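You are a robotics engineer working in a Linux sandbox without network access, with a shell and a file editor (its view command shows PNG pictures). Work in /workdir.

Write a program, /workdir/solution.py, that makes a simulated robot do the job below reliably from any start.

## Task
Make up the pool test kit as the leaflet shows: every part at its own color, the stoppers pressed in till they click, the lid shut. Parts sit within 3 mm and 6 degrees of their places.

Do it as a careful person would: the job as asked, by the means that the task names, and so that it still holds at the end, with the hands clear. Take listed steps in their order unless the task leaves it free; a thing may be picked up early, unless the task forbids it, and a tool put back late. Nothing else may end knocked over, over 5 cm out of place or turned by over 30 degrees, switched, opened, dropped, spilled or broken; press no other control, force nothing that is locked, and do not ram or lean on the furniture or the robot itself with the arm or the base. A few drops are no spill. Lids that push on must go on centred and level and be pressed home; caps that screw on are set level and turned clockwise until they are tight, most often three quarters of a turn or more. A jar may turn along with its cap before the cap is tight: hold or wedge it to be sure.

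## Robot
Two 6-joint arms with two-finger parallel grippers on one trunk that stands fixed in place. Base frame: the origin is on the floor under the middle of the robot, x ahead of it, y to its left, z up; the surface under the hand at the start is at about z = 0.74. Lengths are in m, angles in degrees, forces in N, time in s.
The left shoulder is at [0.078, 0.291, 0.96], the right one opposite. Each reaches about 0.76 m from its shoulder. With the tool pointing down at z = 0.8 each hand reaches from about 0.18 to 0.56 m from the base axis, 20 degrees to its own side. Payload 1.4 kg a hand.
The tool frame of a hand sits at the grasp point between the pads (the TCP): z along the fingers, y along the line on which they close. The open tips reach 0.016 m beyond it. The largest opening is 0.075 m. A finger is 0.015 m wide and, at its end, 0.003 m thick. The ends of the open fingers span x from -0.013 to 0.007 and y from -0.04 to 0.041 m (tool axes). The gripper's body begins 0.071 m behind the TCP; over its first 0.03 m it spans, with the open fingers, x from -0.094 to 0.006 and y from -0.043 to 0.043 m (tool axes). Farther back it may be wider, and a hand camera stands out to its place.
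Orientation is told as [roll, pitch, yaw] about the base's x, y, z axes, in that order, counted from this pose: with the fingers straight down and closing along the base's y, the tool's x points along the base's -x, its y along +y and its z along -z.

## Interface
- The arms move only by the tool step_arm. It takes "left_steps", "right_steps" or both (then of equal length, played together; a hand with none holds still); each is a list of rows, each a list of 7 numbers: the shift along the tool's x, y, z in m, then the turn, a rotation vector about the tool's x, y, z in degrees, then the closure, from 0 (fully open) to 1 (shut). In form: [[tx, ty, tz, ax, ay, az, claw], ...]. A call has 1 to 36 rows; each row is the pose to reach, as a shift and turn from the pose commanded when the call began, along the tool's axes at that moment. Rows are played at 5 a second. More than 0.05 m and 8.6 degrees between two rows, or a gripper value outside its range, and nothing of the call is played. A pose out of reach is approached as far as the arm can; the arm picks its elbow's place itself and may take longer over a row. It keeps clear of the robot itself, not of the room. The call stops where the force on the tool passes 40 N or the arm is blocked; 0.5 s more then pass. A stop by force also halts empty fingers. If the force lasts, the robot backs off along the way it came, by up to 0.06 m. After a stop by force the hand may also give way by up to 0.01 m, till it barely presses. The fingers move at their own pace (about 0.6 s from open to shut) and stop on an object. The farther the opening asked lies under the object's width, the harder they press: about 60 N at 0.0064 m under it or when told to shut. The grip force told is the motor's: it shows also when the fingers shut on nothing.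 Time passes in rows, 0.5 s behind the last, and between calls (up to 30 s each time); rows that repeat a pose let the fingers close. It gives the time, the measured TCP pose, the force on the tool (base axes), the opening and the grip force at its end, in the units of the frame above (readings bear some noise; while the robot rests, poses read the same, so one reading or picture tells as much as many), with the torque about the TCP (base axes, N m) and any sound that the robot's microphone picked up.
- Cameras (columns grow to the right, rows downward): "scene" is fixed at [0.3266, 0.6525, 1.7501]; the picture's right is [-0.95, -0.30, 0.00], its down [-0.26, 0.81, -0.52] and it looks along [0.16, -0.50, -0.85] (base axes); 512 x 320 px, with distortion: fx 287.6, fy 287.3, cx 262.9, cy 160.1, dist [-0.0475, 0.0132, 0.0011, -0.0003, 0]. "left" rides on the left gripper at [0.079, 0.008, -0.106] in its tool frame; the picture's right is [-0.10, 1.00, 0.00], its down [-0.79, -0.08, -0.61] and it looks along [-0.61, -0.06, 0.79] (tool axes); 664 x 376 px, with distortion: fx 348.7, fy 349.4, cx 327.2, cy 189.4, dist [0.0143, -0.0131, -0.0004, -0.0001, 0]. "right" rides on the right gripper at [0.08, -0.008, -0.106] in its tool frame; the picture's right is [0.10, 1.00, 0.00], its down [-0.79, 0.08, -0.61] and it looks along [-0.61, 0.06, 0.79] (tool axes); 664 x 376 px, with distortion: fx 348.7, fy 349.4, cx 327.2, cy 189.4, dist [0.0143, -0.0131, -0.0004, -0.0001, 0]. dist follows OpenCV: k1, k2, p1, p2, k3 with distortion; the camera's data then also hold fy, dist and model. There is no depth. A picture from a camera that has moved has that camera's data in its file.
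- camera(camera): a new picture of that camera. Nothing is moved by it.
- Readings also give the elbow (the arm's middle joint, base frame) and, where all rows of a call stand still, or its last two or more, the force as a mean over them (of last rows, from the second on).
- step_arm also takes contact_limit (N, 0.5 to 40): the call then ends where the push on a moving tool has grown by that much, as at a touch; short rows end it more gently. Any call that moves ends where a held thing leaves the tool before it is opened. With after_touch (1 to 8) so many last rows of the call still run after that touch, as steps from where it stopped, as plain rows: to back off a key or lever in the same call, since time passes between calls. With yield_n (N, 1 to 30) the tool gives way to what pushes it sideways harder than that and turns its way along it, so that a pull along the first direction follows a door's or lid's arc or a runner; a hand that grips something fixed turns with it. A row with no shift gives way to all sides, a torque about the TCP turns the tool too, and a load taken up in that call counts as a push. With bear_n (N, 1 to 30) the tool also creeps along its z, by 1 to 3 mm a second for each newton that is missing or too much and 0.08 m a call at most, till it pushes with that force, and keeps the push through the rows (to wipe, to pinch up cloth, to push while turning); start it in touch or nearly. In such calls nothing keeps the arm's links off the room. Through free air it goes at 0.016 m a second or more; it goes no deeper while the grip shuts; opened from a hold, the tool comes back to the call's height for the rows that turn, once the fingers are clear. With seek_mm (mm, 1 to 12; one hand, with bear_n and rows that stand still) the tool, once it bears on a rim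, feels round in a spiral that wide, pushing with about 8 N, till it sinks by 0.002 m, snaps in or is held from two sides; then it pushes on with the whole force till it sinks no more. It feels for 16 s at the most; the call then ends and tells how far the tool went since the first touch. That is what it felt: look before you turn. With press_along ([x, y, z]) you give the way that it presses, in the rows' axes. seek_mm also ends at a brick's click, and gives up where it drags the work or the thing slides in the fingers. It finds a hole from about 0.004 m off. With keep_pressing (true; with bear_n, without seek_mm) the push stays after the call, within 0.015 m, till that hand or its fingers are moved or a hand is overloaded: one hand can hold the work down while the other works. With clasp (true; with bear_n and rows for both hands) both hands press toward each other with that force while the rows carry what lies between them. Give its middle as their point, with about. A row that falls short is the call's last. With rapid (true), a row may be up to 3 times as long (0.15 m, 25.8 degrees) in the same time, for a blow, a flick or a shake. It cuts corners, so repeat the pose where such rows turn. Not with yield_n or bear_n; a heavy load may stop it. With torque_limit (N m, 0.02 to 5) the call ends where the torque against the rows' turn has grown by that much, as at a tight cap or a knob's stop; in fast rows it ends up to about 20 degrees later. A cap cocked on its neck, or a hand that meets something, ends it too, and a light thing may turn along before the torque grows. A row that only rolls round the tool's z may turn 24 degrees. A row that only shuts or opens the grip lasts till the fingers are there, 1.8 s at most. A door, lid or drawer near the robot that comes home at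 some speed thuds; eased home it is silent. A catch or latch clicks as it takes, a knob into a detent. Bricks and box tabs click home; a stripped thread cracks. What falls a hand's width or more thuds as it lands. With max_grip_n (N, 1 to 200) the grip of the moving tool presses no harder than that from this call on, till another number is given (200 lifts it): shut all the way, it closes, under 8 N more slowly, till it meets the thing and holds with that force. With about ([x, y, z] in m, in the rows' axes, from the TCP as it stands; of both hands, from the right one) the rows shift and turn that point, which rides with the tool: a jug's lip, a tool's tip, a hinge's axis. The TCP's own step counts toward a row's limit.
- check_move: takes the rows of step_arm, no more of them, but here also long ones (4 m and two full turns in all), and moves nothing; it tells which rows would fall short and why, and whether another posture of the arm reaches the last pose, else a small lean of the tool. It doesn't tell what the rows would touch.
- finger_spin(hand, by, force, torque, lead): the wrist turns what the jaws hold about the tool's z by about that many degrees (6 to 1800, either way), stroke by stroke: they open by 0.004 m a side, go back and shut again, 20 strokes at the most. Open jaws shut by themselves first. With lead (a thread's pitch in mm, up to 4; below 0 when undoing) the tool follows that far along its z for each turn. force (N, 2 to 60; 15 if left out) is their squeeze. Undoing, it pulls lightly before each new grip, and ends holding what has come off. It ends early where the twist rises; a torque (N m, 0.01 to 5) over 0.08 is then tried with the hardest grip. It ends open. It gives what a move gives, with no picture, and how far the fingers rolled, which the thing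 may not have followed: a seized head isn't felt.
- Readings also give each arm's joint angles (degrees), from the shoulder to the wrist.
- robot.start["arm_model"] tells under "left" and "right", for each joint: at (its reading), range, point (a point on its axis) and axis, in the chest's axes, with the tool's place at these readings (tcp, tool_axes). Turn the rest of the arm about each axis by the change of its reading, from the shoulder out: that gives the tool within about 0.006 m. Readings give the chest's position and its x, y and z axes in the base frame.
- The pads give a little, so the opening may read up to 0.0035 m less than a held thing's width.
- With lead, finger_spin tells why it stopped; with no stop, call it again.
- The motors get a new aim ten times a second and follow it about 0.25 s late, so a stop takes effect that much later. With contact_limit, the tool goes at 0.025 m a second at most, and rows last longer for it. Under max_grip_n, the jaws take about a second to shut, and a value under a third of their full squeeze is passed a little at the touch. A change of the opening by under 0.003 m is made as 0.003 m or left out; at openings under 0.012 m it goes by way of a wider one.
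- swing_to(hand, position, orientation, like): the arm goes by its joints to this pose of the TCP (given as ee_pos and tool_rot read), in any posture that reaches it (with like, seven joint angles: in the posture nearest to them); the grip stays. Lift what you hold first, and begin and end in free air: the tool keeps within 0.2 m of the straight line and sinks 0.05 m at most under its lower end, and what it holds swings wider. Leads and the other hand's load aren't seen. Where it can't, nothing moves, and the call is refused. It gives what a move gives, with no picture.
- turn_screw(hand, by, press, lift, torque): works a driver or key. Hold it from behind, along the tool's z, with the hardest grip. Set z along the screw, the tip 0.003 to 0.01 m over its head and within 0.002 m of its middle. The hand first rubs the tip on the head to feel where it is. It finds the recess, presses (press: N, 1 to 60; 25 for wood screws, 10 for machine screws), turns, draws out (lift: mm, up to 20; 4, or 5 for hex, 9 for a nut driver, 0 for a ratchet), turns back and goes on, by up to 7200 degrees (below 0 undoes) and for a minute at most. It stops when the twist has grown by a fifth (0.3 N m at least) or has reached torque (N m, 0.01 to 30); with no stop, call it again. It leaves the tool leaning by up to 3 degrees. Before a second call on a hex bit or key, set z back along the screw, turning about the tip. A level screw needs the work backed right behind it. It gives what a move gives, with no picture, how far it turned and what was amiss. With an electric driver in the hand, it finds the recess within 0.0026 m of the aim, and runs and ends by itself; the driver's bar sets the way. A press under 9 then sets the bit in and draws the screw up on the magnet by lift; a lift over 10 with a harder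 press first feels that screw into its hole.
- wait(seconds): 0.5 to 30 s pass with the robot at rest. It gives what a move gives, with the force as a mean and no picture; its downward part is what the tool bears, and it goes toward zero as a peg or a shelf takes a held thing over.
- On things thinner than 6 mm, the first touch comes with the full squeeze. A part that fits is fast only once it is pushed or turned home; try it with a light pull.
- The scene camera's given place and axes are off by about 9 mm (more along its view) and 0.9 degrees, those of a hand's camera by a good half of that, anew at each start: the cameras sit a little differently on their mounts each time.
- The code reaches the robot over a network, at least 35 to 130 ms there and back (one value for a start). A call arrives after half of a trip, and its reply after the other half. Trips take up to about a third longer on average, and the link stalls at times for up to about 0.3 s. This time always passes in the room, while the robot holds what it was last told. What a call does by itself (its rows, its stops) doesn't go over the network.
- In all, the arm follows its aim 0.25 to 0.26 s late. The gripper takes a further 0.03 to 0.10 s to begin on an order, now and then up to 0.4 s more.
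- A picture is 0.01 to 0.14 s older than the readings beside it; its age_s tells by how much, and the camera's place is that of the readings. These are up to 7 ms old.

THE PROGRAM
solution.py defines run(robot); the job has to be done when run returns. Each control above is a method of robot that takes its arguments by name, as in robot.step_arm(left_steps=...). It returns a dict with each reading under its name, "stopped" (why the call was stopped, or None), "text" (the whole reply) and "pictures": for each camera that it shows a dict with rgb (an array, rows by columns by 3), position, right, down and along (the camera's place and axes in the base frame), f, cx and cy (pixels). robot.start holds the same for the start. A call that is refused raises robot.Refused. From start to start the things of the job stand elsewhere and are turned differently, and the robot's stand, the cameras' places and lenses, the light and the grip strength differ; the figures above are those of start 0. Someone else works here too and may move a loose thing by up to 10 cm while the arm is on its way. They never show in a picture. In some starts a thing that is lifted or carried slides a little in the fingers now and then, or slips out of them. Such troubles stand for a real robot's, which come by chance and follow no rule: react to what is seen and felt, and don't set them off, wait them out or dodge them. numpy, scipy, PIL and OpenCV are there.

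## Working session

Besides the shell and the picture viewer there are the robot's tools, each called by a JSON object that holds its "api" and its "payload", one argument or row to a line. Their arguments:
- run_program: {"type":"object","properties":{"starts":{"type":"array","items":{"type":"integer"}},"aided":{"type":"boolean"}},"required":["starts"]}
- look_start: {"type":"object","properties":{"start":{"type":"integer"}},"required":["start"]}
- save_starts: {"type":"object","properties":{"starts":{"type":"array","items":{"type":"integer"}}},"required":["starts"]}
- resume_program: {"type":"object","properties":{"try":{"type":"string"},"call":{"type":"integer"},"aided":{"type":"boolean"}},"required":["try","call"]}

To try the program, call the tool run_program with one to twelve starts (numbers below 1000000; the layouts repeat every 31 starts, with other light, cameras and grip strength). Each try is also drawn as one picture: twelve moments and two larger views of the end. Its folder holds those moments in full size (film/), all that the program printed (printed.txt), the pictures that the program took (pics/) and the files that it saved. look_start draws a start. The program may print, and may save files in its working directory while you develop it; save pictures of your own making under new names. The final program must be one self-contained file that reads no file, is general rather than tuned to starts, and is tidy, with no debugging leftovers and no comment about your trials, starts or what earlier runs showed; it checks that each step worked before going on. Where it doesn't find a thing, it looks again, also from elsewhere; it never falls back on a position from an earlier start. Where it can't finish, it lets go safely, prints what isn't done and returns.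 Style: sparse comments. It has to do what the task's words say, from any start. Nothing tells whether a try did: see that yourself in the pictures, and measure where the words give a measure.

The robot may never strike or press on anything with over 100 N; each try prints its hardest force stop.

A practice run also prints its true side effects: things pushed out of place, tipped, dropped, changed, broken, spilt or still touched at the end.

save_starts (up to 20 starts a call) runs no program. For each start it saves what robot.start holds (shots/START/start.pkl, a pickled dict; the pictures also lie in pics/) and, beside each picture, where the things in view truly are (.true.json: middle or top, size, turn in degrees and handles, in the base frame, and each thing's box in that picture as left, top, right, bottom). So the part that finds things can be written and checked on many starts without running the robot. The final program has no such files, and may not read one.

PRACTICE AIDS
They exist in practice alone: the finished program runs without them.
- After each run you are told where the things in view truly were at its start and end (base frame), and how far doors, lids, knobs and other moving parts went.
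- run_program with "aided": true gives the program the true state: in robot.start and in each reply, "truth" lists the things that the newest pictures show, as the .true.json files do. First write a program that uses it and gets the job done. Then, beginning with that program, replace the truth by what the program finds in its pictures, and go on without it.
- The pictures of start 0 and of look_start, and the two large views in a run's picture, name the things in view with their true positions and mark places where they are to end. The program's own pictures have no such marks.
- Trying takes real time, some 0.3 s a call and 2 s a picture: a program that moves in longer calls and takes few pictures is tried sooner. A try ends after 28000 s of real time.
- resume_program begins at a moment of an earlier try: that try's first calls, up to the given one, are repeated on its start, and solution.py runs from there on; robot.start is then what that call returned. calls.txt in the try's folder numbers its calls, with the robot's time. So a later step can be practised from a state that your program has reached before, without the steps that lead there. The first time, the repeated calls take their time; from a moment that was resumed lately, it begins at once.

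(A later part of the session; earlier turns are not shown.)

```bash
cd /workdir && cat src/h_plan.py src/i_job.py; cat dev/x10.py
```

```text
# ---------------------------------------------------------------- choosing grips

PAD = np.array([-0.002, 0.0, 0.006])
TILTS = np.arange(-50, 71, 5)
CARRY = THINGS_TOP + 0.005


class Grip:
    """A way to hold a part: the tool's pose in the part's frame."""

    def __init__(self, tool, width, cost=0.0):
        self.tool, self.width, self.cost = tool, width, cost


def grips_for(part, holds):
    grips = []
    for (yaw, point, width, cost), tilt in itertools.product(holds, TILTS):
        tool = pose(tool_axes(rad(yaw), rad(tilt)), point) @ shift(*-PAD)
        spheres = hand_spheres(width + 0.012)
        if clearance(apply(tool, spheres[:, :3]), spheres[:, 3], part.solids(np.eye(4))) > 0.002 * (width > 0) - 0.001:
            grips.append(Grip(tool, width, cost + max(0, 15 - tilt) / 15 + max(0, tilt - 30) / 20))
    return grips


def laden_ways(tools, bottom, depth):
    """Ways to leave with the part, as costs and world shifts: straight up, or also back or ahead."""
    rise = max(TABLE + CARRY - bottom, depth + 0.025, 0.04)
    free = max(depth + 0.01, 0.35 * rise)
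    ways = [(0.0, [(0, 0), (0, 0.25 * rise), (0, 0.6 * rise), (0, rise)]),
            (0.5, [(0, 0), (0, free), (0.015, 0.6 * free + 0.4 * rise), (0.04, rise)])]
    if not depth:
        ways += [(1.5, [(0, 0), (0.03, 0.007), (0.07, 0.012), (0.1, rise)])]
    back = np.cross(UP, tools[:, :3, 1])
    ways += [(cost + 0.3, [(-b, u) for b, u in way]) for cost, way in ways[1:]]
    return [(cost, np.stack([b * back + u * UP for b, u in way], 1)) for cost, way in ways]


def empty_ways(tools):
    """Ways for the open hand to leave, ending where its camera sees the part well."""
    out, back = -tools[:, :3, 2], np.cross(UP, tools[:, :3, 1])
    spheres = hand_spheres(0.04)
    lowest = (apply(tools, spheres[:, :3])[..., 2] - spheres[:, 3]).min(1) + 0.085 * out[:, 2]
    rise = np.maximum(TABLE + CARRY - lowest, 0)[:, None]
    end = 0.085 * out + rise * (UP + 0.5 * back)
    return [(0.0, np.stack([0 * out, 0.025 * out, 0.055 * out, end], 1)),
            (0.5, np.stack([0 * out, 0 * out + 0.025 * UP, end * (0.3 + 0.6 * UP), end], 1))]


class Reach:
    """An arm's way to a grip: the tool's pose, the fingers' opening, and the shifts that lead away from it."""

    def __init__(self, cost=np.inf, tool=None, opening=0.0, empty=None, laden=None):
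        self.cost, self.tool, self.opening, self.empty, self.laden = cost, tool, opening, empty, laden
        self.drop, self.lid_lowered = 0.0, False


def cheapest(arm, tools, ways, gaps, solids, wanted):
    """For each tool pose the cost, the shifts and the opening of its best way out."""
    costs, chosen, openings = np.full(len(tools), np.inf), np.zeros((len(tools), 4, 3)), np.zeros(len(tools))
    for extra, shifts in ways:
        joints = arm.joints_for(pose(position=shifts) @ tools[:, None])
        effort = extra + 0.2 * strain(joints).max(1)
        for gap, penalty in gaps:
            keep = np.flatnonzero(effort + penalty < costs)
            if len(keep):
                room = room_for(arm, joints[keep], gap, solids).min(1)
                cost = effort[keep] + penalty + np.where(room > 0.0005, 4 * np.maximum(0, 1 - room / wanted) ** 2, np.inf)
                better = keep[cost < costs[keep]]
                costs[keep] = np.minimum(cost, costs[keep])
                chosen[better], openings[better] = shifts[better], gap
    return costs, chosen, openings


def reaches(arm, part, frame, grips, solids, socket=(), depth=0.0, taking=True, skew=(0, 0, 0)):
    """The best Reach for each grip on the part at `frame`, where it is sunk `depth` deep in the `socket` solids.

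    With a skew, a turn in the part's axes, the hand comes at an angle and the shutting fingers turn the part.
    """
    spins = np.array([standing(0, 0, a, 0) for a in (np.arange(0, 2 * np.pi, rad(10)) if part.round else [0])])
    owner = np.repeat(np.arange(len(grips)), len(spins))
    in_part = np.array([grip.tool for grip in grips])[owner]
    tools = frame @ np.tile(spins, (len(grips), 1, 1)) @ in_part
    tools[:, :3, :3] = turn(frame[:3, :3] @ rad(skew)) @ tools[:, :3, :3]
    widths = np.array([grip.width for grip in grips])[owner]
    joints = arm.joints_for(tools)
    costs = 0.6 * strain(joints) + 0.3 * abs(joints[:, 5])
    for failed in arm.shunned:
        apart = tools - failed
        costs += 1.5 * (np.linalg.norm(apart[:, :3, 3], axis=1) < 0.05) * (np.linalg.norm(apart[:, :3, :3], axis=(1, 2)) < 0.6)
    usable = np.flatnonzero(np.isfinite(costs) & (abs(tools[:, 2, 1]) < 0.3) & (tools[:, 2, 2] < -0.2))
    best, body = [Reach() for _ in grips], part.spheres()
    around = [*solids, *socket, table_solid()]
    wanted, askew = 0.012 if taking else 0.006, any(skew)
    for width in set(widths[usable]):
        mine = usable[widths[usable] == width]
        mine = mine[room_for(arm, joints[mine], width + 0.006, around) > 0.0005]
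        if not len(mine):
            continue
        gaps = [(width + 0.024, 0), (width + 0.012, 1)] if taking else [(width + 0.01, 0), (width + 0.006, 0.5)]
        if askew:
            gaps = [(0.074, 0), (width + 0.026, 0.3), (width + 0.016, 0.6)]
        coming, empty, openings = cheapest(arm, tools[mine], empty_ways(tools[mine]), gaps,
                                           around + part.solids(frame) * askew, wanted)
        centres = apply(tools[mine] @ inv(in_part[mine]), body[:, :3])[:, None]
        ways = [(np.where(clearance(centres + shifts[:, int(not askew):, None], body[:, 3], solids).min(1) > 0.001,
                          cost, np.inf), shifts)
                for cost, shifts in laden_ways(tools[mine], (centres[..., 2] - body[:, 3]).min(), depth)]
        going, laden, _ = cheapest(arm, tools[mine], ways, [(width, 0)], around, wanted)
        for k, cost, *rest in zip(mine, costs[mine] + coming + going, openings, empty, laden):
            if cost < best[owner[k]].cost:
                best[owner[k]] = Reach(cost, tools[k], *rest)
    return best


def costs_of(options):
    return np.array([option.cost for option in options])


def better_of(first, second, extra, **marks):
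    """Grip by grip the cheaper Reach, where those of `second` cost `extra` more and carry the marks."""
    for reach in second:
        vars(reach).update(marks, cost=reach.cost + extra)
    return [min(pair, key=lambda reach: reach.cost) for pair in zip(first, second)]


def tab_tool(case, angle, tilt):
    """The tool's pose for pinching the lid's tab across its width, so that the tab can swivel in the fingers."""
    return pose(tool_axes(yaw_of(case), tilt), apply(lid_frame(case, angle), TAB_PINCH)) @ shift(z=-0.009)


def lid_path(arm, case, angles, solids):
    """Tool poses that lead the lid through as many of these angles as the arm can, and their cost."""
    tilts, totals, tools = rad(np.arange(10, 71, 5)), [], []
    for angle in angles:
        tools.append(tab_tool(case, angle, tilts))
        away = [shift(z=z) @ tools[-1] if totals else tools[-1] @ shift(z=-z) for z in (0, 0.03, 0.07)]
        joints = arm.joints_for(np.array(away[:2] if angle > rad(25) and totals else away))
        room = room_for(arm, np.nan_to_num(joints), 0.066, solids + lid_solids(case, angle)[:-1])
        cost = np.where(room > 0.001, strain(joints) + np.maximum(0, 1 - room / 0.012), np.inf).max(0)
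        cost = cost + abs(tilts - rad(45))
        if totals:
            before = np.pad(totals[-1], 1, constant_values=np.inf)
            cost = cost + np.min([before[:-2] + 0.3, before[1:-1], before[2:] + 0.3], 0)
        if not np.isfinite(cost.min()):
            break
        totals.append(cost)
    path, near = [], np.ones(len(tilts), bool)
    for total, choices in reversed(list(zip(totals, tools))):
        k = np.where(near, total, np.inf).argmin()
        path.insert(0, choices[k])
        near = abs(np.arange(len(tilts)) - k) <= 1
    return path, totals[-1].min() / len(totals) if totals else np.inf


# ---------------------------------------------------------------- finding the parts

SEARCH_ORDER = ('yellow', 'orange', 'red', 'purple', 'blue', 'green', 'pink', 'black', 'brown', 'rack', 'block',
                'tube', 'white', 'teal stopper', 'yellow stopper', 'red stopper')
SURE, LIKELY = 0.68, 0.5


class Scene(Bench):
    """Where the parts are."""

    def __init__(self, robot):
        super().__init__(robot)
        self.parts = make_parts()
        self.rack = Rack(self.parts)

    def things(self, *without):
        return [piece for part in (*self.parts.values(), self.rack)
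                if part.pose is not None and not part.lost and part not in without for piece in part.solids(part.pose)]

    def base_of(self, part):
        return part.host.pose if part.host else self.case

    def seat_of(self, part):
        return self.base_of(part) @ part.seat

    def set_case(self, frame):
        self.case = standing(*frame[:2, 3], yaw_of(frame))
        for part in self.parts.values():
            if part.placed:
                part.pose = self.seat_of(part)

    def note(self, thing, frame):
        thing.pose, thing.lost = frame, False
        if thing is self.rack:
            for part, place in self.rack.members.items():
                self.note(part, frame @ place)
        if frame[1, 3] > self.case[1, 3] - 0.12:
            self.free_depth = max(self.free_depth, apply(inv(self.case), frame[:3, 3])[0] + 0.055)

    def searcher(self, pictures, middle=None, radius=1.0):
        low, high = np.array([0.12, -0.66]), np.array([0.88, 0.66])
        if middle is not None:
            low, high = np.maximum(low, middle[:2] - radius), np.minimum(high, middle[:2] + radius)
        return Search(pictures, low, high, self.screens() + [case_box(self.case)])

    def opaque(self, *without):
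        return self.screens() + [case_box(self.case)] + self.things(self.parts['block'], self.parts['tube'], *without)

    def candidates(self, search, thing, lying=False):
        own = [thing, *self.rack.members] if thing is self.rack else [thing]
        taken, search.screens = self.things(*own) + [case_box(self.case)], self.opaque(*own)
        found = search.find(thing, taken)
        if lying and thing is not self.rack:
            found += [(share - 0.05, frame) for share, frame in search.find(thing, taken, True)]
        doubtful = [self.leaflet_space()]
        found = [(share + thing.faint - 0.1 * (clearance(frame[None, :3, 3], 0.01, doubtful) < 0), frame) for share, frame in found]
        return sorted(found, key=lambda result: -result[0])

    def look_around(self, middle, radius, most):
        grid = np.linspace(-radius, radius, 7)
        points = np.array([(middle[0] + x, middle[1] + y, TABLE + 0.035) for x in grid for y in grid])
        return self.survey(points[clearance(points[:, None], 0.0, [case_box(self.case)]) > 0], sharp=0.28, most=most)

    def pin_down(self, thing, found, lying=False):
        """Takes the best candidate if it is beyond doubt, or else the one that a closer look bears out."""
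        debug(' candidates', thing.name, [f'{s:.2f} {f[0,3]:.3f},{f[1,3]:.3f} {lean_of(f):.0f}' for s, f in found[:3]])
        if found and found[0][0] > SURE and all(
                share < found[0][0] - 0.12 or np.linalg.norm(frame[:3, 3] - found[0][1][:3, 3]) < 0.03
                for share, frame in found[1:]):
            self.note(thing, found[0][1])
            return
        closer = []
        for share, frame in found[:3]:
            if share > max(0.25, found[0][0] - 0.25) and not any(share > SURE for share, _ in closer):
                middle = apply(frame, thing.height / 2 * UP)
                pictures = self.look_around(middle, 0.02, 3)
                if pictures:
                    closer += self.candidates(self.searcher(pictures, middle, 0.11), thing, lying)[:1]
        debug(' closer', [f'{s:.2f} {f[0,3]:.3f},{f[1,3]:.3f} {lean_of(f):.0f}' for s, f in closer])
        share, frame = max(closer + found[:1], key=lambda result: result[0], default=(0, None))
        if share > LIKELY:
            self.note(thing, frame)

    def find_parts(self):
        self.survey(SURVEYED, self.pictures)
        search = self.searcher(self.pictures[:])
        things = [self.parts.get(name, self.rack) for name in SEARCH_ORDER]
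        for thing in things:
            self.pin_down(thing, self.candidates(search, thing))
        for thing in things:
            if thing.lost:
                self.find_again(thing)

    def find_again(self, part):
        """Looks near where the part was last, then ever farther."""
        thing = self.rack if part in self.rack.members else part
        thing.lost, thing.sunk, pictures = True, False, []
        for radius in (1.0, 1.0) if thing.pose is None else (0.12, 0.25, 1.0):
            if radius < 1:
                middle = apply(thing.pose, thing.height / 2 * UP)
                pictures += self.look_around(middle, radius, 6)
                search = self.searcher(pictures, middle, radius + 0.1)
            else:
                pictures += self.survey(SURVEYED)
                search = self.searcher(pictures)
            self.pin_down(thing, self.candidates(search, thing, True), True)
            if not thing.lost:
                part.sought = True
                return
        raise Stuck(f'the {thing.name} was not found')

    def free_spots(self, room, count):
        """Well spread places among the parts' first places that are clear and handy."""
        cells = np.array([(x, y, TABLE + 0.015) for x in np.arange(0.2, 0.6, 0.02) for y in np.arange(-0.5, 0.5, 0.02)])
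        inside = [cv2.pointPolygonTest(self.work_area, (float(x), float(y)), True) > room - 0.035 for x, y, _ in cells]
        reach = np.min([np.linalg.norm((cells - shoulder(arm.side))[:, :2], axis=1) for arm in self.arms], 0)
        shadow = solid(self.case, (-CASE_HALF[0], -CASE_HALF[1], 0), (0.5, CASE_HALF[1], RIM))
        clear = clearance(cells[:, None], room - 0.02, self.things() + [shadow]) > 0.02
        cells = cells[inside & clear & (reach > 0.2) & (reach < 0.46)]
        spots = list(cells[np.argsort(np.linalg.norm(cells - self.case[:3, 3], axis=1))[:1]])
        while 0 < len(spots) < min(count, len(cells)):
            spots.append(cells[np.argmax(np.min([np.linalg.norm(cells - spot, axis=1) for spot in spots], 0))])
        return [shift(x, y, TABLE) for x, y, _ in spots]

    def mark_work_area(self):
        corners = apply(self.case, np.array([(x, y, 0) for x in (-0.1, 0.1) for y in (-0.16, 0.16)]))
        places = [part.pose[:3, 3] for part in self.parts.values()]
        self.work_area = cv2.convexHull(np.float32(np.r_[corners, places][:, :2]))


# ---------------------------------------------------------------- planning

EASY, RELAY_COST, LID_COST = 6.0, 4.0, 5.0
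LID_ANGLES = rad(np.arange(110, -1, -5))
LOWERED_STEPS = 18


class Planner(Scene):
    def surroundings(self, arm, part, lid=LID_OPEN, other_joints=None):
        other = self.other(arm)
        return (self.things(part, part.host, self.rack) + [CROSSBAR, self.leaflet_space()]
                + lid_solids(self.case, lid) + arm_solids(other, home(other) if other_joints is None else other_joints))

    def socket(self, part):
        return case_solids(self.case) + (part.host.solids(part.host.pose) if part.host else [])

    def table_reaches(self, arm, part, frame, grips, solids, skew=(0, 0, 0)):
        rack = self.rack.solids(self.rack.pose)
        if part.sunk:
            return reaches(arm, part, frame, grips, solids + rack, self.socket(part), part.depth)
        solids = solids + self.socket(part)
        if part in self.rack.members:
            return reaches(arm, part, frame, grips, solids, rack, self.rack.height)
        return reaches(arm, part, frame, grips, solids + rack, skew=skew)

    def pick_reaches(self, part, grips):
        """Each arm's Reach for each grip; where the open lid is in the way, the other arm holds it lowered."""
        def with_solids(arm, solids):
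            found = self.table_reaches(arm, part, part.pose, grips, solids)
            for skew in part.skews if costs_of(found).min() > 2 and lean_of(part.pose) < 0.3 and not part.sunk else ():
                found = better_of(found, self.table_reaches(arm, part, part.pose, grips, solids, skew),
                                  2 + abs(skew[0]) / 4 + abs(skew[2]) / 12)
            return found

        found = [with_solids(arm, self.surroundings(arm, part)) for arm in self.arms]
        if min((costs_of(mine) + costs_of(grips)).min() for mine in found) > LID_COST:
            for k, arm in enumerate(self.arms):
                other = self.other(arm)
                path, _ = self.way_for_lid(other, LID_ANGLES[:LOWERED_STEPS])
                if len(path) > LOWERED_STEPS / 2:
                    solids = self.surroundings(arm, part, LID_ANGLES[len(path) - 1], other.joints_for(path[-1]))
                    found[k] = better_of(found[k], with_solids(arm, solids), LID_COST, lid_lowered=True)
        return found[0] + found[1]

    def seat_reaches(self, arm, part, grips, wanted):
        solids = self.surroundings(arm, part) + self.rack.solids(self.rack.pose)
        found = np.array([Reach() for _ in grips])
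        for drop, cost in part.drops:
            chosen = np.flatnonzero(wanted & (costs_of(found) > cost))
            if len(chosen):
                raised = reaches(arm, part, shift(z=drop) @ self.seat_of(part), [grips[k] for k in chosen], solids,
                                 self.socket(part), part.depth - drop, False)
                found[chosen] = better_of(found[chosen], raised, cost, drop=drop)
        return found

    def way_for_lid(self, arm, angles):
        other = self.other(arm)
        solids = self.things() + wall_solids(self.case) + arm_solids(other, home(other)) + [CROSSBAR, table_solid()]
        return lid_path(arm, self.case, angles, solids)

    def first_hop(self, part, grips, entry):
        """Chooses among all arms and grips, which cost `entry` to get, and where to bring the part with it.

        Where no grip suits the seat, the part is first stood on the table and gripped anew.
        Gives the choice's index, the Reach for letting go, and whether that is at the seat.
        """
        def at_seat(wanted):
            return [reach for arm, mine in zip(self.arms, wanted.reshape(2, -1))
                    for reach in self.seat_reaches(arm, part, grips, mine)]

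        own, least = np.tile(costs_of(grips), 2), entry.min()
        stations = [at_seat(entry + own < least + EASY)]
        onward = costs_of(stations[0])[None]
        for lying in (False, True):
            if (entry + own + onward).min() > least + (30 if lying else EASY):
                if not lying:
                    stations = [at_seat(np.isfinite(own))]
                for spot in self.free_spots(max(part.half[0], lying * part.height / 2) + 0.035, 4 if lying else 7):
                    for stance in part.stances(30)[lying] if lying or part.stands else ():
                        stations.append([reach for arm in self.arms for reach in self.table_reaches(
                            arm, part, spot @ stance, grips, self.surroundings(arm, part))])
                costs = onward = np.array([costs_of(station) for station in stations])
                rest = np.r_[0, np.full(len(costs) - 1, np.inf)]
                for _ in range(4):
                    onward = costs + rest[:, None]
                    rest[1:] = RELAY_COST + (costs[1:] + own + onward.min(0)).min(1)
        totals = entry + own + onward
        station, choice = np.unravel_index(totals.argmin(), totals.shape)
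        debug(' plan', totals.min(), 'entry', entry[choice], 'own', own[choice], 'station', station, len(stations))
        if not np.isfinite(totals.min()):
            part.lost = True
            raise Trouble('no grip brings it to its place')
        return choice, stations[station][choice], station == 0


RUN,MARK=open('/workdir/dev/which.txt').read().split()
def lay(j,part,roll=-28,yaw=0):
    for _ in range(4):
        try:
            if part.lost: j.find_again(part)
            j.part=part;j.fetch(part);break
        except Trouble as t: print(t);j.recover()
    arm=j.carrier
    spot=shift(.40,-.37,TABLE)
    opts=[spot@standing(0,0,rad(yaw+y),.012)@pose(turn([rad(r),0,0]))@inv(j.held) for y in(0,180) for r in(roll,-roll)]
    tool=min(opts,key=lambda t:strain(arm.joints_for(np.array([t,shift(z=.11)@t]))).max())
    j.move(arm,arm.joints_for(shift(z=.11)@tool));arm.glide([tool]);arm.set_gap(.075)
    j.carrier,arm.load,arm.weight=None,np.zeros((0,4)),0.
    arm.glide([shift(z=.1)@tool]);part.pose=spot;j.find_again(part)
    debug('lying',part.pose[:3,3],part.pose[:3,2],true_of(part))
    return arm
def run(robot):
    spy,j=resumed(robot,RUN,int(MARK));part=j.parts['block']
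    try:
        arm=lay(j,part)
        for squeeze,tilt,flip in((15,0,0),(60,0,0),(60,0,1),(60,15,1)):
            best=None
            for x,z in itertools.product((1,-1),(1,-1)):
                corner=apply(part.pose,np.array([.056*x,0,.04+.04*z]));out=unit(part.pose[:3,:3]@[x,0,z]*[1,1,0])
                heading=np.arctan2(out[1],out[0])+np.pi*flip
                tool=pose(tool_axes(heading,rad(tilt)),[*(corner-out*(.0045 if not flip else -.002))[:2],TABLE+.021])
                q=arm.joints_for(np.array([tool,shift(z=.1)@tool]))
                c=strain(q).max()+abs(q[0,5])+100*(room_for(arm,np.nan_to_num(q),.05,j.things(part)+j.rack.solids(j.rack.pose)+[case_box(j.case)]).min()<.003)
                if np.isfinite(c) and(best is None or c<best[0]): best=c,tool
            if best is None: continue
            tool=best[1];arm.claw=1-.055/WIDEST
            j.move(arm,arm.joints_for(shift(z=.1)@tool))
            seen,fit=j.sight(arm.look(),part,part.pose,[]);tool=seen@inv(part.pose)@tool;part.pose=seen
            arm.glide([tool]);arm.settle(tool,.0015);arm.look();debug('before',best[0],true_of(part))
            arm.set_gap(0,max_grip_n=squeeze);arm.look();debug('PINCH',squeeze,tilt,flip,arm.gap*1e3,arm.grip,true_of(part))
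            with contextlib.suppress(Trouble):
                arm.glide([shift(z=.025)@tool],.005);arm.look();debug('  lifted',arm.gap*1e3,true_of(part))
                arm.glide([tool],.005)
            arm.set_gap(.055);arm.glide([shift(z=.1)@tool])
            seen,fit=j.sight(arm.look(),part,part.pose,[])
            if fit.share>.6: part.pose=seen
            else: j.find_again(part)
    except (Stuck,Trouble) as e: print(e)
    finally: finish(spy,j)
```

```bash
cd /workdir && sed -n 85,185p src/d_parts.py; cat src/e_space.py
```

```text
            return np.c_[np.cos(bearing + angles), np.sin(bearing + angles), 0 * angles]

        for k, (z0, z1, r0, r1, paint) in enumerate(self.sections):
            if paint is None:
                continue
            slope = (r1 - r0) / (z1 - z0)
            limit = np.arccos(np.clip((r0 + slope * (eye[2] - z0)) / distance, -1, 1))
            if 0.3 < limit < 2.8:
                for out in ring(np.array([limit, -limit])):
                    outline.line(r0 * out + z0 * UP, r1 * out + z1 * UP, out, PAINTS[paint], spacing)
            count = int(2 * np.pi * r0 / spacing / 1.5)
            angles = (np.arange(count) + 0.5) / count * 2 * np.pi - np.pi
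            for z, radius, way, beside in ((z0, r0, -1, k - 1), (z1, r1, 1, k + 1)):
                other = self.sections[beside] if 0 <= beside < len(self.sections) else None
                joined = other is not None and other[2 + (way < 0)] > radius - 0.0015
                if way * (eye[2] - z) > 0 and not joined:
                    out = ring(angles[abs(angles) > limit + 0.1])
                    outline.add(radius * out + z * UP, np.cross(UP, out), out, PAINTS[paint])
                elif not (joined and (other[4] == paint or paint == 'clear')):
                    out = ring(angles[abs(angles) < limit - 0.25])
                    outline.add(radius * out + z * UP, np.cross(UP, out), way * UP, PAINTS[paint])
        rows = outline.array()
        wider = [solid(np.eye(4), (-s[2], -s[2], s[0]), (s[2], s[2], s[1]), True) for s in self.sections]
        shown = np.ones(len(rows), bool)
        for piece, section in zip(wider, self.sections):
            narrower = np.hypot(*rows[:, 0, :2].T) < section[2] - 0.002
            beyond = (rows[:, 0, 2] - section[0]) * (eye[2] - section[0]) < 1e-9
            shown &= ~(narrower & beyond) | unhidden(eye, rows[:, 0], [piece])
        return rows[shown]


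def rectangle(outline, middle, first, second, paint, spacing, sides=(0, 1, 2, 3)):
    """Adds sides of the rectangle middle ± first ± second, in the order +first, -first, +second, -second."""
    middle, first, second = (np.array(v, float) * MM for v in (middle, first, second))
    for side in sides:
        out, along = [(first, second), (-first, second), (second, first), (-second, first)][side]
        outline.line(middle + out - along, middle + out + along, unit(out), PAINTS[paint], spacing)


def box_edges(outline, eye, half, height, paint, spacing):
    """Adds the edges of a box that stand out against what lies behind it."""
    half, middle = np.r_[half, height / 2], height / 2 * UP
    for a, b in ((0, 1), (0, 2), (1, 2)):
        for sa, sb in itertools.product((1, -1), repeat=2):
            first, second, along = sa * np.eye(3)[a], sb * np.eye(3)[b], np.eye(3)[3 - a - b] * half
            if ((eye - middle) @ first > half[a]) != ((eye - middle) @ second > half[b]):
                point = middle + (first + second) * half
                outline.line(point - along, point + along, unit(first + second), PAINTS[paint], spacing)


class Slide(Part):
    round, foot, height, half = False, 0.006, 0.088, np.array([0.011, 0.002])
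    stands, snug = False, True
    drops = (0.006, 0), (0.014, 1), (0.022, 2), (0.03, 3.5)
    holds = [(yaw, (0, 0, 0.08), 0.004, 0) for yaw in (0, 180)] + [
        (yaw + angle, (0, 0, 0.08), 0.022, 1 + abs(angle) / 8) for yaw in (90, -90) for angle in (0, 16, -16, 30, -30)]

    def __init__(self, paint):
        super().__init__(f'{paint} slide')
        self.paint = paint
        self.probes = [(np.array([x, 0, z]), paint) for x in (-0.008, 0, 0.008) for z in (0.034, 0.074)]

    def solids(self, frame):
        return [solid(frame, (*-self.half, 0), (*self.half, self.height))]

    def spheres(self):
        radius = max(self.half[1], 0.005)
        return np.array([(x, 0, z, radius) for x in np.linspace(radius - self.half[0], self.half[0] - radius, 7)
                         for z in np.linspace(radius, self.height - radius, 6)])

    def outline(self, eye, spacing, glare):
        outline = Outline()
        box_edges(outline, eye, self.half, self.height, self.paint, spacing)
        return outline.array()


class Tab(Slide):
    """The only part of the clear lid that shows well."""

    height, half = 0.004, np.array([0.0095, 0.025])
    place = shift(-0.1755, 0, 0.008)


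class Block(Slide):
    """The clear comparator block, its yellow end toward +x."""

    foot, height, half, weight = 0.0, 0.08, np.array([0.056, 0.014]), 2.2
    stands, snug, drops = True, False, ((0.0, 0),)
    skews, glares = [(0, 0, yaw) for yaw in (12, -12, 24, -24, 36, -36)] + [(14, 0, 0), (-14, 0, 0)], (False, True)
    slips = [shift(x * MM) for x in (10, -10, 20, -20, 30, -30)]
    holds = [(yaw, (x, 0, 0.068), 0.028, abs(x) / 0.015) for yaw in (0, 180) for x in (0, -0.02, 0.02, -0.04, 0.04)]

    def __init__(self):
        Part.__init__(self, 'block')
        self.probes = [(np.array([sign * x, y, 0.078]), paint) for sign, paint in ((1, 'yellow'), (-1, 'red'))
                       for x in (0.008, 0.022, 0.036, 0.05) for y in (-0.0125, 0.0125)]

    def outline(self, eye, spacing, glare):
        outline = Outline()
        for (x, paint), y in itertools.product(((29, 'yellow'), (-29, 'red')), (1, -1)):
            side, top = y * eye[1] > self.half[1], eye[2] > self.height
# ---------------------------------------------------------------- keeping clear of things

THINGS_TOP = 0.105


def table_solid(height=0.0):
    return solid(shift(z=TABLE), (0.1, -2, -0.2), (2, 2, height))


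CROSSBAR = solid(np.eye(4), (-0.3, -0.43, 0.8), (0.162, 0.43, 0.852))
KEEP_OUT = [solid(np.eye(4), (-0.3, -0.437, 0.794), (0.169, 0.437, 0.856))] + [
    solid(shift(*shoulder(side)), (-0.037, -0.057, -0.11), (0.077, 0.057, 0.005), True) for side in (1, -1)]
LINK_RADII = np.array([0.045, 0.035, 0.035, 0.035, 0.046, 0.04, 0.035, 0.035])


def link_points(arm, joints):
    """Points along the forearm and the wrist."""
    places = apply(arm.base, forward(arm.side, arm.true_joints(joints))[1])
    shares = np.array([[0, 1, 0, 0, 0], [0, 0.6, 0.4, 0, 0], [0, 0.4, 0.6, 0, 0], [0, 0.2, 0.8, 0, 0], [0, 0, 1, 0, 0],
                       [0, 0, 0.5, 0.5, 0], [0, 0, 0, 1, 0], [0, 0, 0, 0, 1]])
    return shares @ places


def arm_solids(arm, joints):
    hand = apply(arm.tool(joints), np.array([[0, 0, -0.01], [-0.06, 0, -0.07], [0.07, 0, -0.11]]))
    return [solid(shift(*point), [-0.052] * 3, [0.052] * 3, True) for point in [*link_points(arm, joints), *hand]]


def gap_to(arm, joints, spheres, solids):
    """The least gap that the arm and the spheres on its tool leave, for each row of joint readings."""
    points = np.concatenate([apply(arm.tool(joints), spheres[:, :3]), link_points(arm, joints)], -2)
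    return clearance(points, np.r_[spheres[:, 3], LINK_RADII], solids)


def gap_to_body(arm, joints, hand):
    """The robot keeps off its own body by its readings."""
    tools, places = forward(arm.side, joints)
    points = np.concatenate([apply(tools, hand[:, :3]), places[..., 2:, :]], -2)
    return clearance(points, np.r_[hand[:, 3], 0.05, 0.04, 0.04], KEEP_OUT)


def room_for(arm, joints, opening, solids):
    hand = hand_spheres(round(opening, 3))
    return np.minimum(gap_to(arm, joints, hand, solids), gap_to_body(arm, joints, hand))


def travel(start, end):
    return np.linalg.norm((end - start) * [1, 1, 0.8, 0.5, 0.5, 0.3], axis=-1)


def strain(joints):
    """A cost for postures in which the arm is hard to steer."""
    margin = np.degrees(joint_margin(joints))
    stretch = np.nan_to_num(-np.degrees(joints[..., 2]))
    return np.where(margin > 2, np.maximum(0, 8 - margin) / 4 + (np.maximum(0, stretch - 30) / 15) ** 2, np.inf)


def tucked(arm, heading, radius=0.22, height=1.02, tilt=rad(10)):
    place = shoulder(arm.side) + [radius * np.cos(heading), radius * np.sin(heading), height - 0.96]
    return arm.joints_for(pose(tool_axes(heading, tilt), place))


def home(arm):
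    return tucked(arm, rad(25) * arm.side)


def route(arm, goal, groups, random):
    """Waypoints that take the arm to `goal` with room to spare from each group of solids."""
    def rooms(path):
        return np.array([gap_to_body(arm, path, arm.hand())] + [gap_to(arm, path, arm.spheres(), solids) for solids in groups])

    def stopovers(joints):
        tool = arm.tool(joints)
        inward = -np.array([np.cos(joints[0]), np.sin(joints[0]), 0])
        moved = [shift(*(back * inward + rise * UP)) @ tool
                 for back in (0, 0.05, 0.13) for rise in (0, 0.04, 0.1, 0.17) if back or rise]
        others = [*arm.joints_for(np.array(moved)), tucked(arm, joints[0]), tucked(arm, joints[0], 0.26, 1.1)]
        return [joints] + [q for q in others if joint_margin(q) > 0]

    legs = {}

    def is_free(start, end):
        key = start.tobytes() + end.tobytes()
        if key not in legs:
            path = np.linspace(start, end, 3 + int(travel(start, end) / 0.05))
            needed = np.minimum(ends[:, :1] + 0.04 * travel(arm.joints, path), ends[:, 1:] + 0.04 * travel(path, goal))
            legs[key] = np.all(rooms(path) > np.minimum(needed - 0.002, 0.018))
        return legs[key]

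    def detour():
        """Grows random branches from both ends till they meet."""
        trees = [[(end, q) for q in stopovers(end) if is_free(end, q)] or [(end,)] for end in (arm.joints, goal)]
        for k in range(1500):
            mine, others = trees[k % 2], trees[1 - k % 2]
            branch = mine[random.integers(len(mine))]
            tip = branch[-1] + random.normal(0, random.choice([0.06, 0.15, 0.3]), 6)
            if strain(tip) < np.inf and is_free(branch[-1], tip):
                mine.append((*branch, tip))
                other = min(others, key=lambda other: travel(other[-1], tip))
                if is_free(tip, other[-1]):
                    return (*mine[-1], *other[::-1])[::1 - 2 * (k % 2)]
        raise Trouble('no free way for the arm')

    ends = rooms(np.array([arm.joints, goal]))
    ways = [(arm.joints, a, b, goal) for a in stopovers(arm.joints) for b in stopovers(goal)]
    for way in sorted(ways, key=lambda way: sum(map(travel, way, way[1:]))):
        if is_free(*way[:2]) and is_free(*way[2:]) and is_free(*way[1:3]):
            return [end for start, end in zip(way, way[1:]) if end is not start]
    way, waypoints = detour(), []
    while len(way) > 1:
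        way = way[max(k for k in range(1, len(way)) if k == 1 or is_free(way[0], way[k])):]
        waypoints.append(way[0])
    return waypoints
```

```bash
cd /workdir && cat src/f_arm.py src/j_sight.py
```

```text
# ---------------------------------------------------------------- the arms

# The error model's terms and how large they may be: the stand's height and lean and the joints' sag,
# shared by both arms; then for each arm its joints' zeros, its camera's mount and its own mount.
SAG = rad([0.03, 0.08, 0.37, 1.15])
SHARED_SPREAD = np.r_[0.01, rad([1, 1, 0.03, 0.1, 0.15, 0.3])]
ARM_SPREAD = np.r_[[rad(2)] * 6, [0.006] * 3, [rad(0.6)] * 3, [0.001] * 3, [rad(0.1)] * 3]
JOINT_PLAY = rad([0.12, 0.04, 0.04, 0.05, 0.08, 0.08])
# How far each joint stays behind its command: always, and for each N m that gravity puts on it.
FRICTION, LOAD_FRICTION = rad([0.14, 0.07, 0.19, 0.14, 0.2, 0.18]), rad([0, 0.03, 0, 0.075, 0, 0])
STIFFNESS = np.array([80, 80, 80, 15, 15, 15])
CHANCE_MISS = sigmas(3, 0.6)


def in_steps(poses, stride, swing=rad(4)):
    """Short steps along the straight lines through the poses, with a rest at the end."""
    steps = []
    for start, end in zip(poses, poses[1:]):
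        change = six_of(inv(start) @ end)
        count = int(max(np.linalg.norm(change[:3]) / stride, np.linalg.norm(change[3:]) / swing)) + 1
        steps += [start @ step(change * (k + 1) / count) for k in range(count)]
    return steps + steps[-1:]


class Arm:
    def __init__(self, robot, name):
        self.robot, self.name = robot, name
        self.side = 1 if name == 'left' else -1
        self.read(robot.start)
        data = robot.start['pictures'][name]
        axes = Rotation.from_matrix(np.c_[data['right'], data['down'], data['along']]).as_matrix()
        self.given_lens = inv(forward(self.side, self.joints)[0]) @ pose(axes, data['position'])
        self.set_errors(np.zeros(len(SHARED_SPREAD)), np.zeros(len(ARM_SPREAD)))
        self.claw, self.aim = 1 - self.gap / WIDEST, self.reading()
        self.balance = np.ones(3, np.float32)
        self.load, self.weight, self.way_out, self.sounds = np.zeros((0, 4)), 0.0, [], ''
        self.shunned, self.case_seen = [], None

    def set_errors(self, shared, own):
        chest, mount = shift(z=0.96), shift(*shoulder(self.side))
        self.base = chest @ step([0, 0, *shared[:3], 0]) @ inv(chest) @ mount @ step(own[12:]) @ inv(mount)
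        self.sag = np.r_[0, SAG + shared[3:], 0]
        self.zeros = own[:6]
        self.lens = self.given_lens @ step(own[6:12])

    def read(self, reply):
        def value(key):
            return np.array(reply[f'{self.name}_{key}'], float)
        a = value('joint angles')
        told = rad([-self.side * a[0], a[1], a[3] - 90, a[4], self.side * (a[5] - 90), -self.side * a[6]])
        roll, pitch, yaw = rad(value('tool_rot'))
        solved = inverse(self.side, pose(tool_axes(yaw, -pitch, roll), value('ee_pos')))
        self.joints = (told + solved) / 2 if np.all(abs(solved - told) < rad(0.5)) else told
        self.gap, self.grip, self.force = float(value('finger_gap')), float(value('grip_force')), value('contact_force')
        self.reply = reply

    def true_joints(self, joints):
        return joints + self.zeros + self.sag * gravity_torques(self.side, joints)

    def tool(self, joints=None):
        """Where the tool truly is at these readings."""
        return self.base @ forward(self.side, self.true_joints(self.joints if joints is None else joints))[0]

    def joints_for(self, tool):
        joints = inverse(self.side, inv(self.base) @ tool) - self.zeros
        return joints - self.sag * gravity_torques(self.side, joints)

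    def reading(self):
        return forward(self.side, self.joints)[0]

    def hand(self):
        return hand_spheres(round(max(self.gap, (1 - self.claw) * WIDEST), 3))

    def spheres(self):
        return np.r_[self.hand(), self.load]

    def send(self, aims, **options):
        """Commands these poses, which are told as the readings are, one a row."""
        aims = in_steps([self.aim, *aims], 0.048, rad(8.3))[:-1]
        for first in range(0, len(aims), 36):
            rows = [six_of(inv(self.aim) @ aim) for aim in aims[first:first + 36]]
            rows = [[*map(float, row[:3]), *map(float, np.degrees(row[3:])), float(self.claw)] for row in rows]
            try:
                self.read(self.robot.step_arm(**{f'{self.name}_steps': rows}, **options))
            except self.robot.Refused as reason:
                self.aim = self.reading()
                raise Trouble(f'a move was refused: {reason}') from None
            self.sounds += str(self.reply.get('heard') or '')
            self.aim = aims[first + len(rows) - 1]
            short = any('out of reach' in key for key in self.reply)
            if self.reply['stopped'] or short and np.linalg.norm((self.aim - self.reading())[:3, 3]) > 0.006:
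                self.aim = self.reading()
                self.shunned.append(self.tool())
                raise Trouble(f'the {self.name} arm was stopped: {self.reply["stopped"] or "out of reach"}')

    def play(self, path, touching=False, **options):
        """Runs through joint readings, aiming ahead of them by what friction and the load will take."""
        path, leads = np.array(path), [0]
        bands = FRICTION + LOAD_FRICTION * abs(gravity_torques(self.side, path))
        for change, band in zip(np.diff([self.joints, *path], axis=0), bands):
            leads.append(np.clip(leads[-1] + 5 * change, -band, band))
        tools = forward(self.side, path)[0]
        levers = (forward(self.side, path[:, None] + 1e-5 * np.eye(6))[0][..., 2, 3] - tools[:, 2, 3:]) / 1e-5
        self.send(forward(self.side, path + leads[1:] + self.weight * levers / STIFFNESS)[0], **options)
        if len(path) > 3 and not touching:
            self.aim = self.aim @ step(0.25 * np.clip(six_of(inv(tools[-1]) @ self.reading()), -CHANCE_MISS, CHANCE_MISS))

    def between(self, start, end, stride=0.04, swing=rad(7)):
        """Readings from start to end, the last steps shorter."""
        tools = forward(self.side, np.linspace(start, end, 9))[0]
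        steps = [six_of(inv(a) @ b) for a, b in zip(tools, tools[1:])]
        count = 8 * max(max(np.linalg.norm(s[:3]) / stride, np.linalg.norm(s[3:]) / swing) for s in steps)
        if count <= 1:
            return [end]
        weights = np.r_[0.5, np.ones(int(np.ceil(count - 1))), 0.5]
        return list(start + (np.cumsum(weights) / weights.sum())[:, None] * (end - start))

    def follow(self, waypoints, **options):
        path, last = [], self.joints
        for joints in waypoints:
            path += self.between(last, joints) + [joints]
            last = joints
        if path:
            self.play(path, **options)

    def glide(self, tools, stride=0.015, **options):
        """Goes through true tool poses in straight lines."""
        joints = self.joints_for(np.array(in_steps([self.tool(), *tools], stride)))
        if not np.isfinite(joints).all():
            raise Trouble(f'out of the {self.name} arm\'s reach')
        self.play(joints, **options)

    def miss(self, tool, point=np.zeros(3)):
        """How far this point of the tool is from where it should be."""
        return apply(tool, point) - apply(self.tool(), point)

    def settle(self, tool, tolerance, point=np.zeros(3), tries=3):
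        """Corrects for what was left of the last move."""
        extra = np.zeros(3)
        for _ in range(tries):
            if np.linalg.norm(self.miss(tool, point) * [1, 1, 0.5]) > tolerance:
                self.glide([shift(*extra) @ tool])
                extra += 0.6 * self.miss(tool, point)

    def ease(self):
        """Ends a push by aiming at where the tool is."""
        self.send(in_steps([self.aim, self.reading()], 0.015))

    def set_gap(self, gap, **options):
        self.claw = float(np.clip(1 - gap / WIDEST, 0, 1))
        self.send([self.aim] * 2, **options)

    def look(self):
        self.read(self.robot.wait(seconds=0.7))
        return Picture(self.robot.camera(camera=self.name)['pictures'][self.name], self)


def fit_fingers(pictures):
    """The tool's pose as its own camera sees it, with the information on it."""
    blend = copy.copy(pictures[0])
    blend.rgb = np.percentile([p.rgb for p in pictures], 75, axis=0).astype(np.uint8)
    outline = Outline()
    for sign in (1, -1):
        corners = [(FINGER_FRONT, sign * (blend.gap / 2 + thick), z) for z, thick in FINGER_SIDE]
        for start, end in zip(corners, corners[1:]):
            outline.line(start, end, (0, sign, 0), (0.7, 0.7, 0.7), 0.001)
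        outline.add((FINGER_FRONT, sign * (blend.gap / 2 + 0.001), FINGER_TIP), (0, 1, 0), UP, (0.7, 0.7, 0.7))
    fit = Fit(blend, blend.tool, ARM_SPREAD[6:12], lambda _: outline.array(), known_step,
              np.zeros_like(blend.hand), (30, 15, 7, 3, 2, 1.5))
    return inv(blend.camera) @ fit.pose, fit


FINGER_SIDE = np.array([[14, 2.6], [0, 5.0], [-11, 7.0], [-44, 21.0]]) * MM
FINGER_TIP = 0.016


def calibrate(arms, sightings, case, fingers):
    """Fits the arms' errors and the case's pose to (picture, camera in the case, information) sightings."""
    spread = np.r_[0.1, 0.1, 1, SHARED_SPREAD, ARM_SPREAD, ARM_SPREAD]
    edge = 3 + len(SHARED_SPREAD)

    def use(x):
        for arm, own in zip(arms, x[edge:].reshape(2, -1)):
            arm.set_errors(x[3:edge], own)
        return standing(case[0, 3] + x[0], case[1, 3] + x[1], yaw_of(case) + x[2])

    whiten = []
    for picture, camera, information in sightings:
        seen = play_covariance(picture, case) + inv(information)
        whiten.append(inv(np.linalg.cholesky(seen)))

    def misses(x):
        frame, rows = use(x), [x / spread]
        for arm in arms:
            mine = [k for k, sighting in enumerate(sightings) if sighting[0].arm is arm]
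            if mine:
                cameras = arm.tool(np.array([sightings[k][0].joints for k in mine])) @ arm.lens
                rows += [whiten[k] @ six_of(inv(frame) @ camera @ inv(sightings[k][1]))
                         for k, camera in zip(mine, cameras)]
            if arm in fingers:
                rows.append(six_of(arm.lens @ fingers[arm])[:3] / 0.0005)
        return np.concatenate(rows)

    result = least_squares(misses, np.zeros(len(spread)), x_scale=spread, loss='soft_l1', f_scale=2.5, max_nfev=25)
    return use(result.x), result


def play_covariance(picture, frame):
    """How the joints' play makes a thing at `frame` seem to move, in the thing's own axes."""
    arm = picture.arm
    tools = arm.tool(picture.joints + np.r_[np.zeros((1, 6)), np.diag(JOINT_PLAY)])
    moves = np.array([six_of(inv(frame) @ tool @ inv(tools[0]) @ frame) for tool in tools[1:]])
    return moves.T @ moves + np.diag(np.r_[[0.0004] * 3, [rad(0.03)] * 3] ** 2)


# ---------------------------------------------------------------- measuring at close range

# How well a part's pose in the tool is known: across the pads, along them, and along them once it may have slid.
PINNED, FRESH, LOOSE = sigmas((0, 0.7, 0), (0.6, 0, 0.8)), sigmas((1.5, 0, 1.5), (0, 1, 0)), sigmas((3, 0, 3), (0, 5, 0))
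PICTURE_ERROR = covariance(sigmas(0.3, 0.15))


def unspun(part, frame, like):
    """A round part's turn about its axis means nothing, so it is kept as it was."""
    return frame @ standing(0, 0, -yaw_of(inv(like) @ frame) * part.round, 0)


class Gauge(Planner):
    """Measures parts on the table, in the fingers and in their seats.

    A hand's own camera hardly sees how a part swings between its fingers, so the other hand may watch from the side.
    """

    def __init__(self, robot):
        super().__init__(robot)
        self.carrier = self.watcher = self.held = self.gripped = None

    def sight(self, picture, part, prior, solids):
        """Fits a part that rests near `prior`."""
        lean = 2.3 if part in self.rack.members or part.sunk else 0.3
        middle = shift(*apply(prior, part.height / 2 * UP * (lean_of(prior) > 0.5)))
        fit, _ = fit_along(picture, part, prior, spread_at(sigmas((6, 6, 1.5), (lean, lean, 6)), inv(middle) @ prior), solids)
        draw('see', picture, [fit])
        debug(' seen', fit.share, fit.hits, six_of(inv(prior) @ fit.pose) * 1e3)
        return unspun(part, fit.pose, prior), fit

    def fit_slid(self, picture, part, tool, solids, hidden):
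        """The best fit among the ways in which the part may have slid in the fingers of `tool`."""
        starts = [shift(*-slid * tool[2, :3]) @ pose(turn([0, swing, 0])) @ self.held
                  for slid in (0, 0.007, 0.014) for swing in rad([0, 12, -12, 25, -25])]
        fits = [fit_part(picture, part, tool @ held, spread_at(PINNED + LOOSE, held), solids, WIDE_AND_NARROW[:1], hidden)
                for held in starts]
        return max(fits, key=lambda fit: fit.hits * fit.share)

    def measure_held(self, picture, part):
        """Corrects the part's pose in the fingers; tells whether it may have slid."""
        held, doubt = self.gripped
        hidden, solids = np.zeros_like(picture.hand), self.socket(part)
        fit, slip = fit_along(picture, part, picture.tool @ held, doubt + spread_at(PINNED, held) + PICTURE_ERROR, solids, hidden)
        self.gripped = held @ slip, doubt
        debug(' held', fit.share, fit.hits, fit.swell, six_of(inv(picture.tool @ held) @ fit.pose) * 1e3, true_of(part))
        self.held = unspun(part, inv(picture.tool) @ fit.pose, held) if fit.share > 0.25 else held
        draw('held', picture, [fit])
        if self.watcher or part.snug or fit.share > 0.55:
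            return False
        other = self.fit_slid(picture, part, picture.tool, solids, hidden)
        return fit.hits < 10 or other.share > 1.3 * fit.share + 0.08

    def sight_case(self, picture, solids):
        """Notes where the rings put the case for this arm as it stands; tells whether they were found."""
        arm = picture.arm
        prior, doubt = arm.case_seen = arm.case_seen or (self.case, covariance(sigmas(4, 0.6)))
        rings = fit_case(picture, prior, doubt + play_covariance(picture, prior), solids, WIDE_AND_NARROW)
        debug(' case', arm.name, rings.share, rings.hits, six_of(inv(self.case) @ rings.pose) * 1e3)
        draw('case', picture, [rings])
        if rings.hits > 15 and rings.share > 0.55:
            arm.case_seen = rings.pose, rings.covariance
            change = six_of(inv(self.case) @ rings.pose)
            if rings.hits > 60 and (np.linalg.norm(change[:2]) > 0.005 or abs(change[5]) > rad(1.2)):
                self.set_case(rings.pose)
        return rings.share > 0.4 or rings.tried < 40

    def sight_seat(self, picture, part, frame):
        """The part's seat as this picture shows it, while the part is at `frame`."""
        base = picture.arm.case_seen[0]
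        if part.host:
            base = base @ part.host.seat
            host = fit_part(picture, part.host, base, sigmas((0.7, 0.7, 0.3), (0.25, 0.25, 0.4)),
                            part.solids(frame) + self.things(part, part.host) + case_solids(self.case))
            debug(' host', host.share, host.hits, six_of(inv(base) @ host.pose) * 1e3)
            draw('host', picture, [host])
            if host.share > 0.4:
                base = unspun(part.host, host.pose, base)
        return base @ part.seat

    def post_watcher(self, arm, part, tools):
        """Brings the other camera to where it sees across the fingers, which will take these poses."""
        other = self.other(arm)
        points = apply(self.seat_of(part), np.outer(part.depth + np.array([0.006, part.height / 2, part.height]), UP))
        swept = [piece for joints in arm.joints_for(np.array(tools)) for piece in arm_solids(arm, joints)]
        joints, cameras = self.views(other, points[1], 0.15, 0.36, 3000, swept)
        rays = cameras[:, :3, 3] - points[1]
        shown = unhidden(cameras[:, None, :3, 3], points, self.opaque(part)).mean(1)
        merit = abs(unit(rays) @ tools[0][:3, 1]) * shown ** 2 * np.minimum(0.22 / np.linalg.norm(rays, axis=1), 1)
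        apart = link_points(other, joints)[:, :, None] - np.array([frame[:3, 3] for frame, _, _ in swept])
        merit *= np.clip(np.linalg.norm(apart, axis=-1).min((1, 2)) / 0.19, 0, 1) ** 2
        for k in np.argsort(0.04 * travel(other.joints, joints) - merit)[:3]:
            try:
                other.claw = 1.0
                self.move(other, joints[k])
            except Trouble:
                continue
            debug(' watcher', merit[k], shown[k], rays[k])
            self.watcher = other
            return

    def watch(self, part, frame):
        """The watcher's picture, without what the other hand hides."""
        picture, arm = self.watcher.look(), self.other(self.watcher)
        picture.paint(picture.hand, hand_pieces(arm.gap), arm.tool(), 4)
        self.sight_case(picture, part.solids(frame) + self.things(part))
        return picture

    def measure_from_side(self, part):
        arm = self.carrier
        picture = self.watch(part, arm.tool() @ self.held)
        (own_case, own_doubt), (case, doubt) = arm.case_seen, self.watcher.case_seen
        tool = case @ inv(own_case) @ arm.tool()
        self.held = self.gripped[0]
        prior, solids = tool @ self.held, self.opaque(part)
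        loose, own_doubt = spread_at(LOOSE, self.held), spread_at(own_doubt, inv(case) @ prior)
        doubt = loose + spread_at(PINNED, self.held) + own_doubt + spread_at(doubt, inv(case) @ prior) + PICTURE_ERROR
        fit, _ = fit_along(picture, part, prior, doubt, solids)
        if fit.share < 0.55:
            fit = max(fit, self.fit_slid(picture, part, tool, solids, None), key=lambda fit: fit.hits * fit.share)
        seen = six_of(inv(prior) @ unspun(part, fit.pose, prior))
        debug(' side', fit.share, fit.hits, fit.swell, seen * 1e3)
        draw('side', picture, [fit])
        if fit.share > 0.45 and fit.hits > 8:
            gain = inv(doubt + inv(fit.information))
            frame = arm.tool() @ self.held
            arm.case_seen = frame @ step(-own_doubt @ gain @ seen) @ inv(frame) @ own_case, arm.case_seen[1]
            self.gripped = self.held @ step(loose @ gain @ seen), loose - loose @ gain @ loose

    def tab_shows(self, angle):
        """Looks from either side whether the lid stands at this angle."""
        place = lid_frame(self.case, angle) @ Tab.place
        for arm in self.arms:
            joints, cameras = self.views(arm, place[:3, 3], 0.2, 0.4, 2000)
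            rays = unit(cameras[:, :3, 3] - place[:3, 3]) @ self.case[:3, :3]
            wanted = unit(np.array([-np.sin(angle), arm.side, 1]))
            for picture in self.tour(arm, list(joints[np.argsort(-rays @ wanted)[:1]])):
                fit = fit_part(picture, Tab('tab'), place, sigmas(4, 1))
                debug(' tab', angle, fit.share, fit.hits, six_of(inv(place) @ fit.pose) * 1e3, true_of(self.parts['stirrer']))
                draw('lid', picture, [fit])
                if fit.share > 0.5 and fit.hits > 15 and np.linalg.norm((fit.pose - place)[:3, 3]) < 0.012:
                    return True
        return False

    def seating(self, arm, part):
        """The part's pose in its seat's frame as the hands see it now, or None if it is not seen there."""
        pictures = [self.watch(part, part.pose)] if self.watcher else []
        pictures.append(arm.look())
        self.sight_case(pictures[-1], self.things())
        return self.fit_in_seat(part, pictures, [self.sight_seat(picture, part, part.pose) for picture in pictures])

    def inspect(self, part):
        """The same, from views chosen for it."""
        points = apply(self.seat_of(part), np.outer(np.linspace(0.55, 1, 4) * part.height, UP))
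        pictures, seats = self.survey(points, sharp=0.19, most=3, screens=self.opaque(part)), []
        for picture in pictures:
            picture.arm.case_seen = None
            self.sight_case(picture, self.things())
            seats.append(self.sight_seat(picture, part, part.pose))
        return self.fit_in_seat(part, pictures, seats)

    def fit_in_seat(self, part, pictures, seats):
        solids = self.opaque(part) + self.socket(part)

        def fit_from(offset):
            doubt, fits = covariance(sigmas((1.2, 1.2, 4), (3, 3, 3) if part.snug else 1)), []
            for picture, seat in zip(pictures, seats):
                fits.append(fit_part(picture, part, seat @ offset, doubt, solids))
                if fits[-1].share > 0.3:
                    offset, doubt = inv(seat) @ fits[-1].pose, fits[-1].covariance + 2 * PICTURE_ERROR
            return (sum(fit.hits for fit in fits) + 3) / (sum(fit.tried for fit in fits) + 5), offset, fits

        share, offset, fits = fit_from(np.eye(4))
        if share < 0.55:
            lean, rise = (0.4, 0.004) if part.clicks else (0.1, 0.0)
            starts = [shift(z=z) for z in (0.007, 0.014, part.depth)] + [
                step([0, 0, rise, lean * np.cos(a), lean * np.sin(a), 0]) for a in rad(np.arange(0, 360, 60)) if part.snug]
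            best = max(map(fit_from, starts), key=lambda result: result[0])
            if best[0] > share + 0.15:
                share, offset, fits = best
        for picture, fit in zip(pictures, fits):
            draw('done' + picture.arm.name, picture, [fit])
        debug(' done', share, [(fit.hits, fit.tried) for fit in fits], six_of(offset) * 1e3, true_of(part))
        return unspun(part, offset, np.eye(4)) if share > 0.3 else None
```

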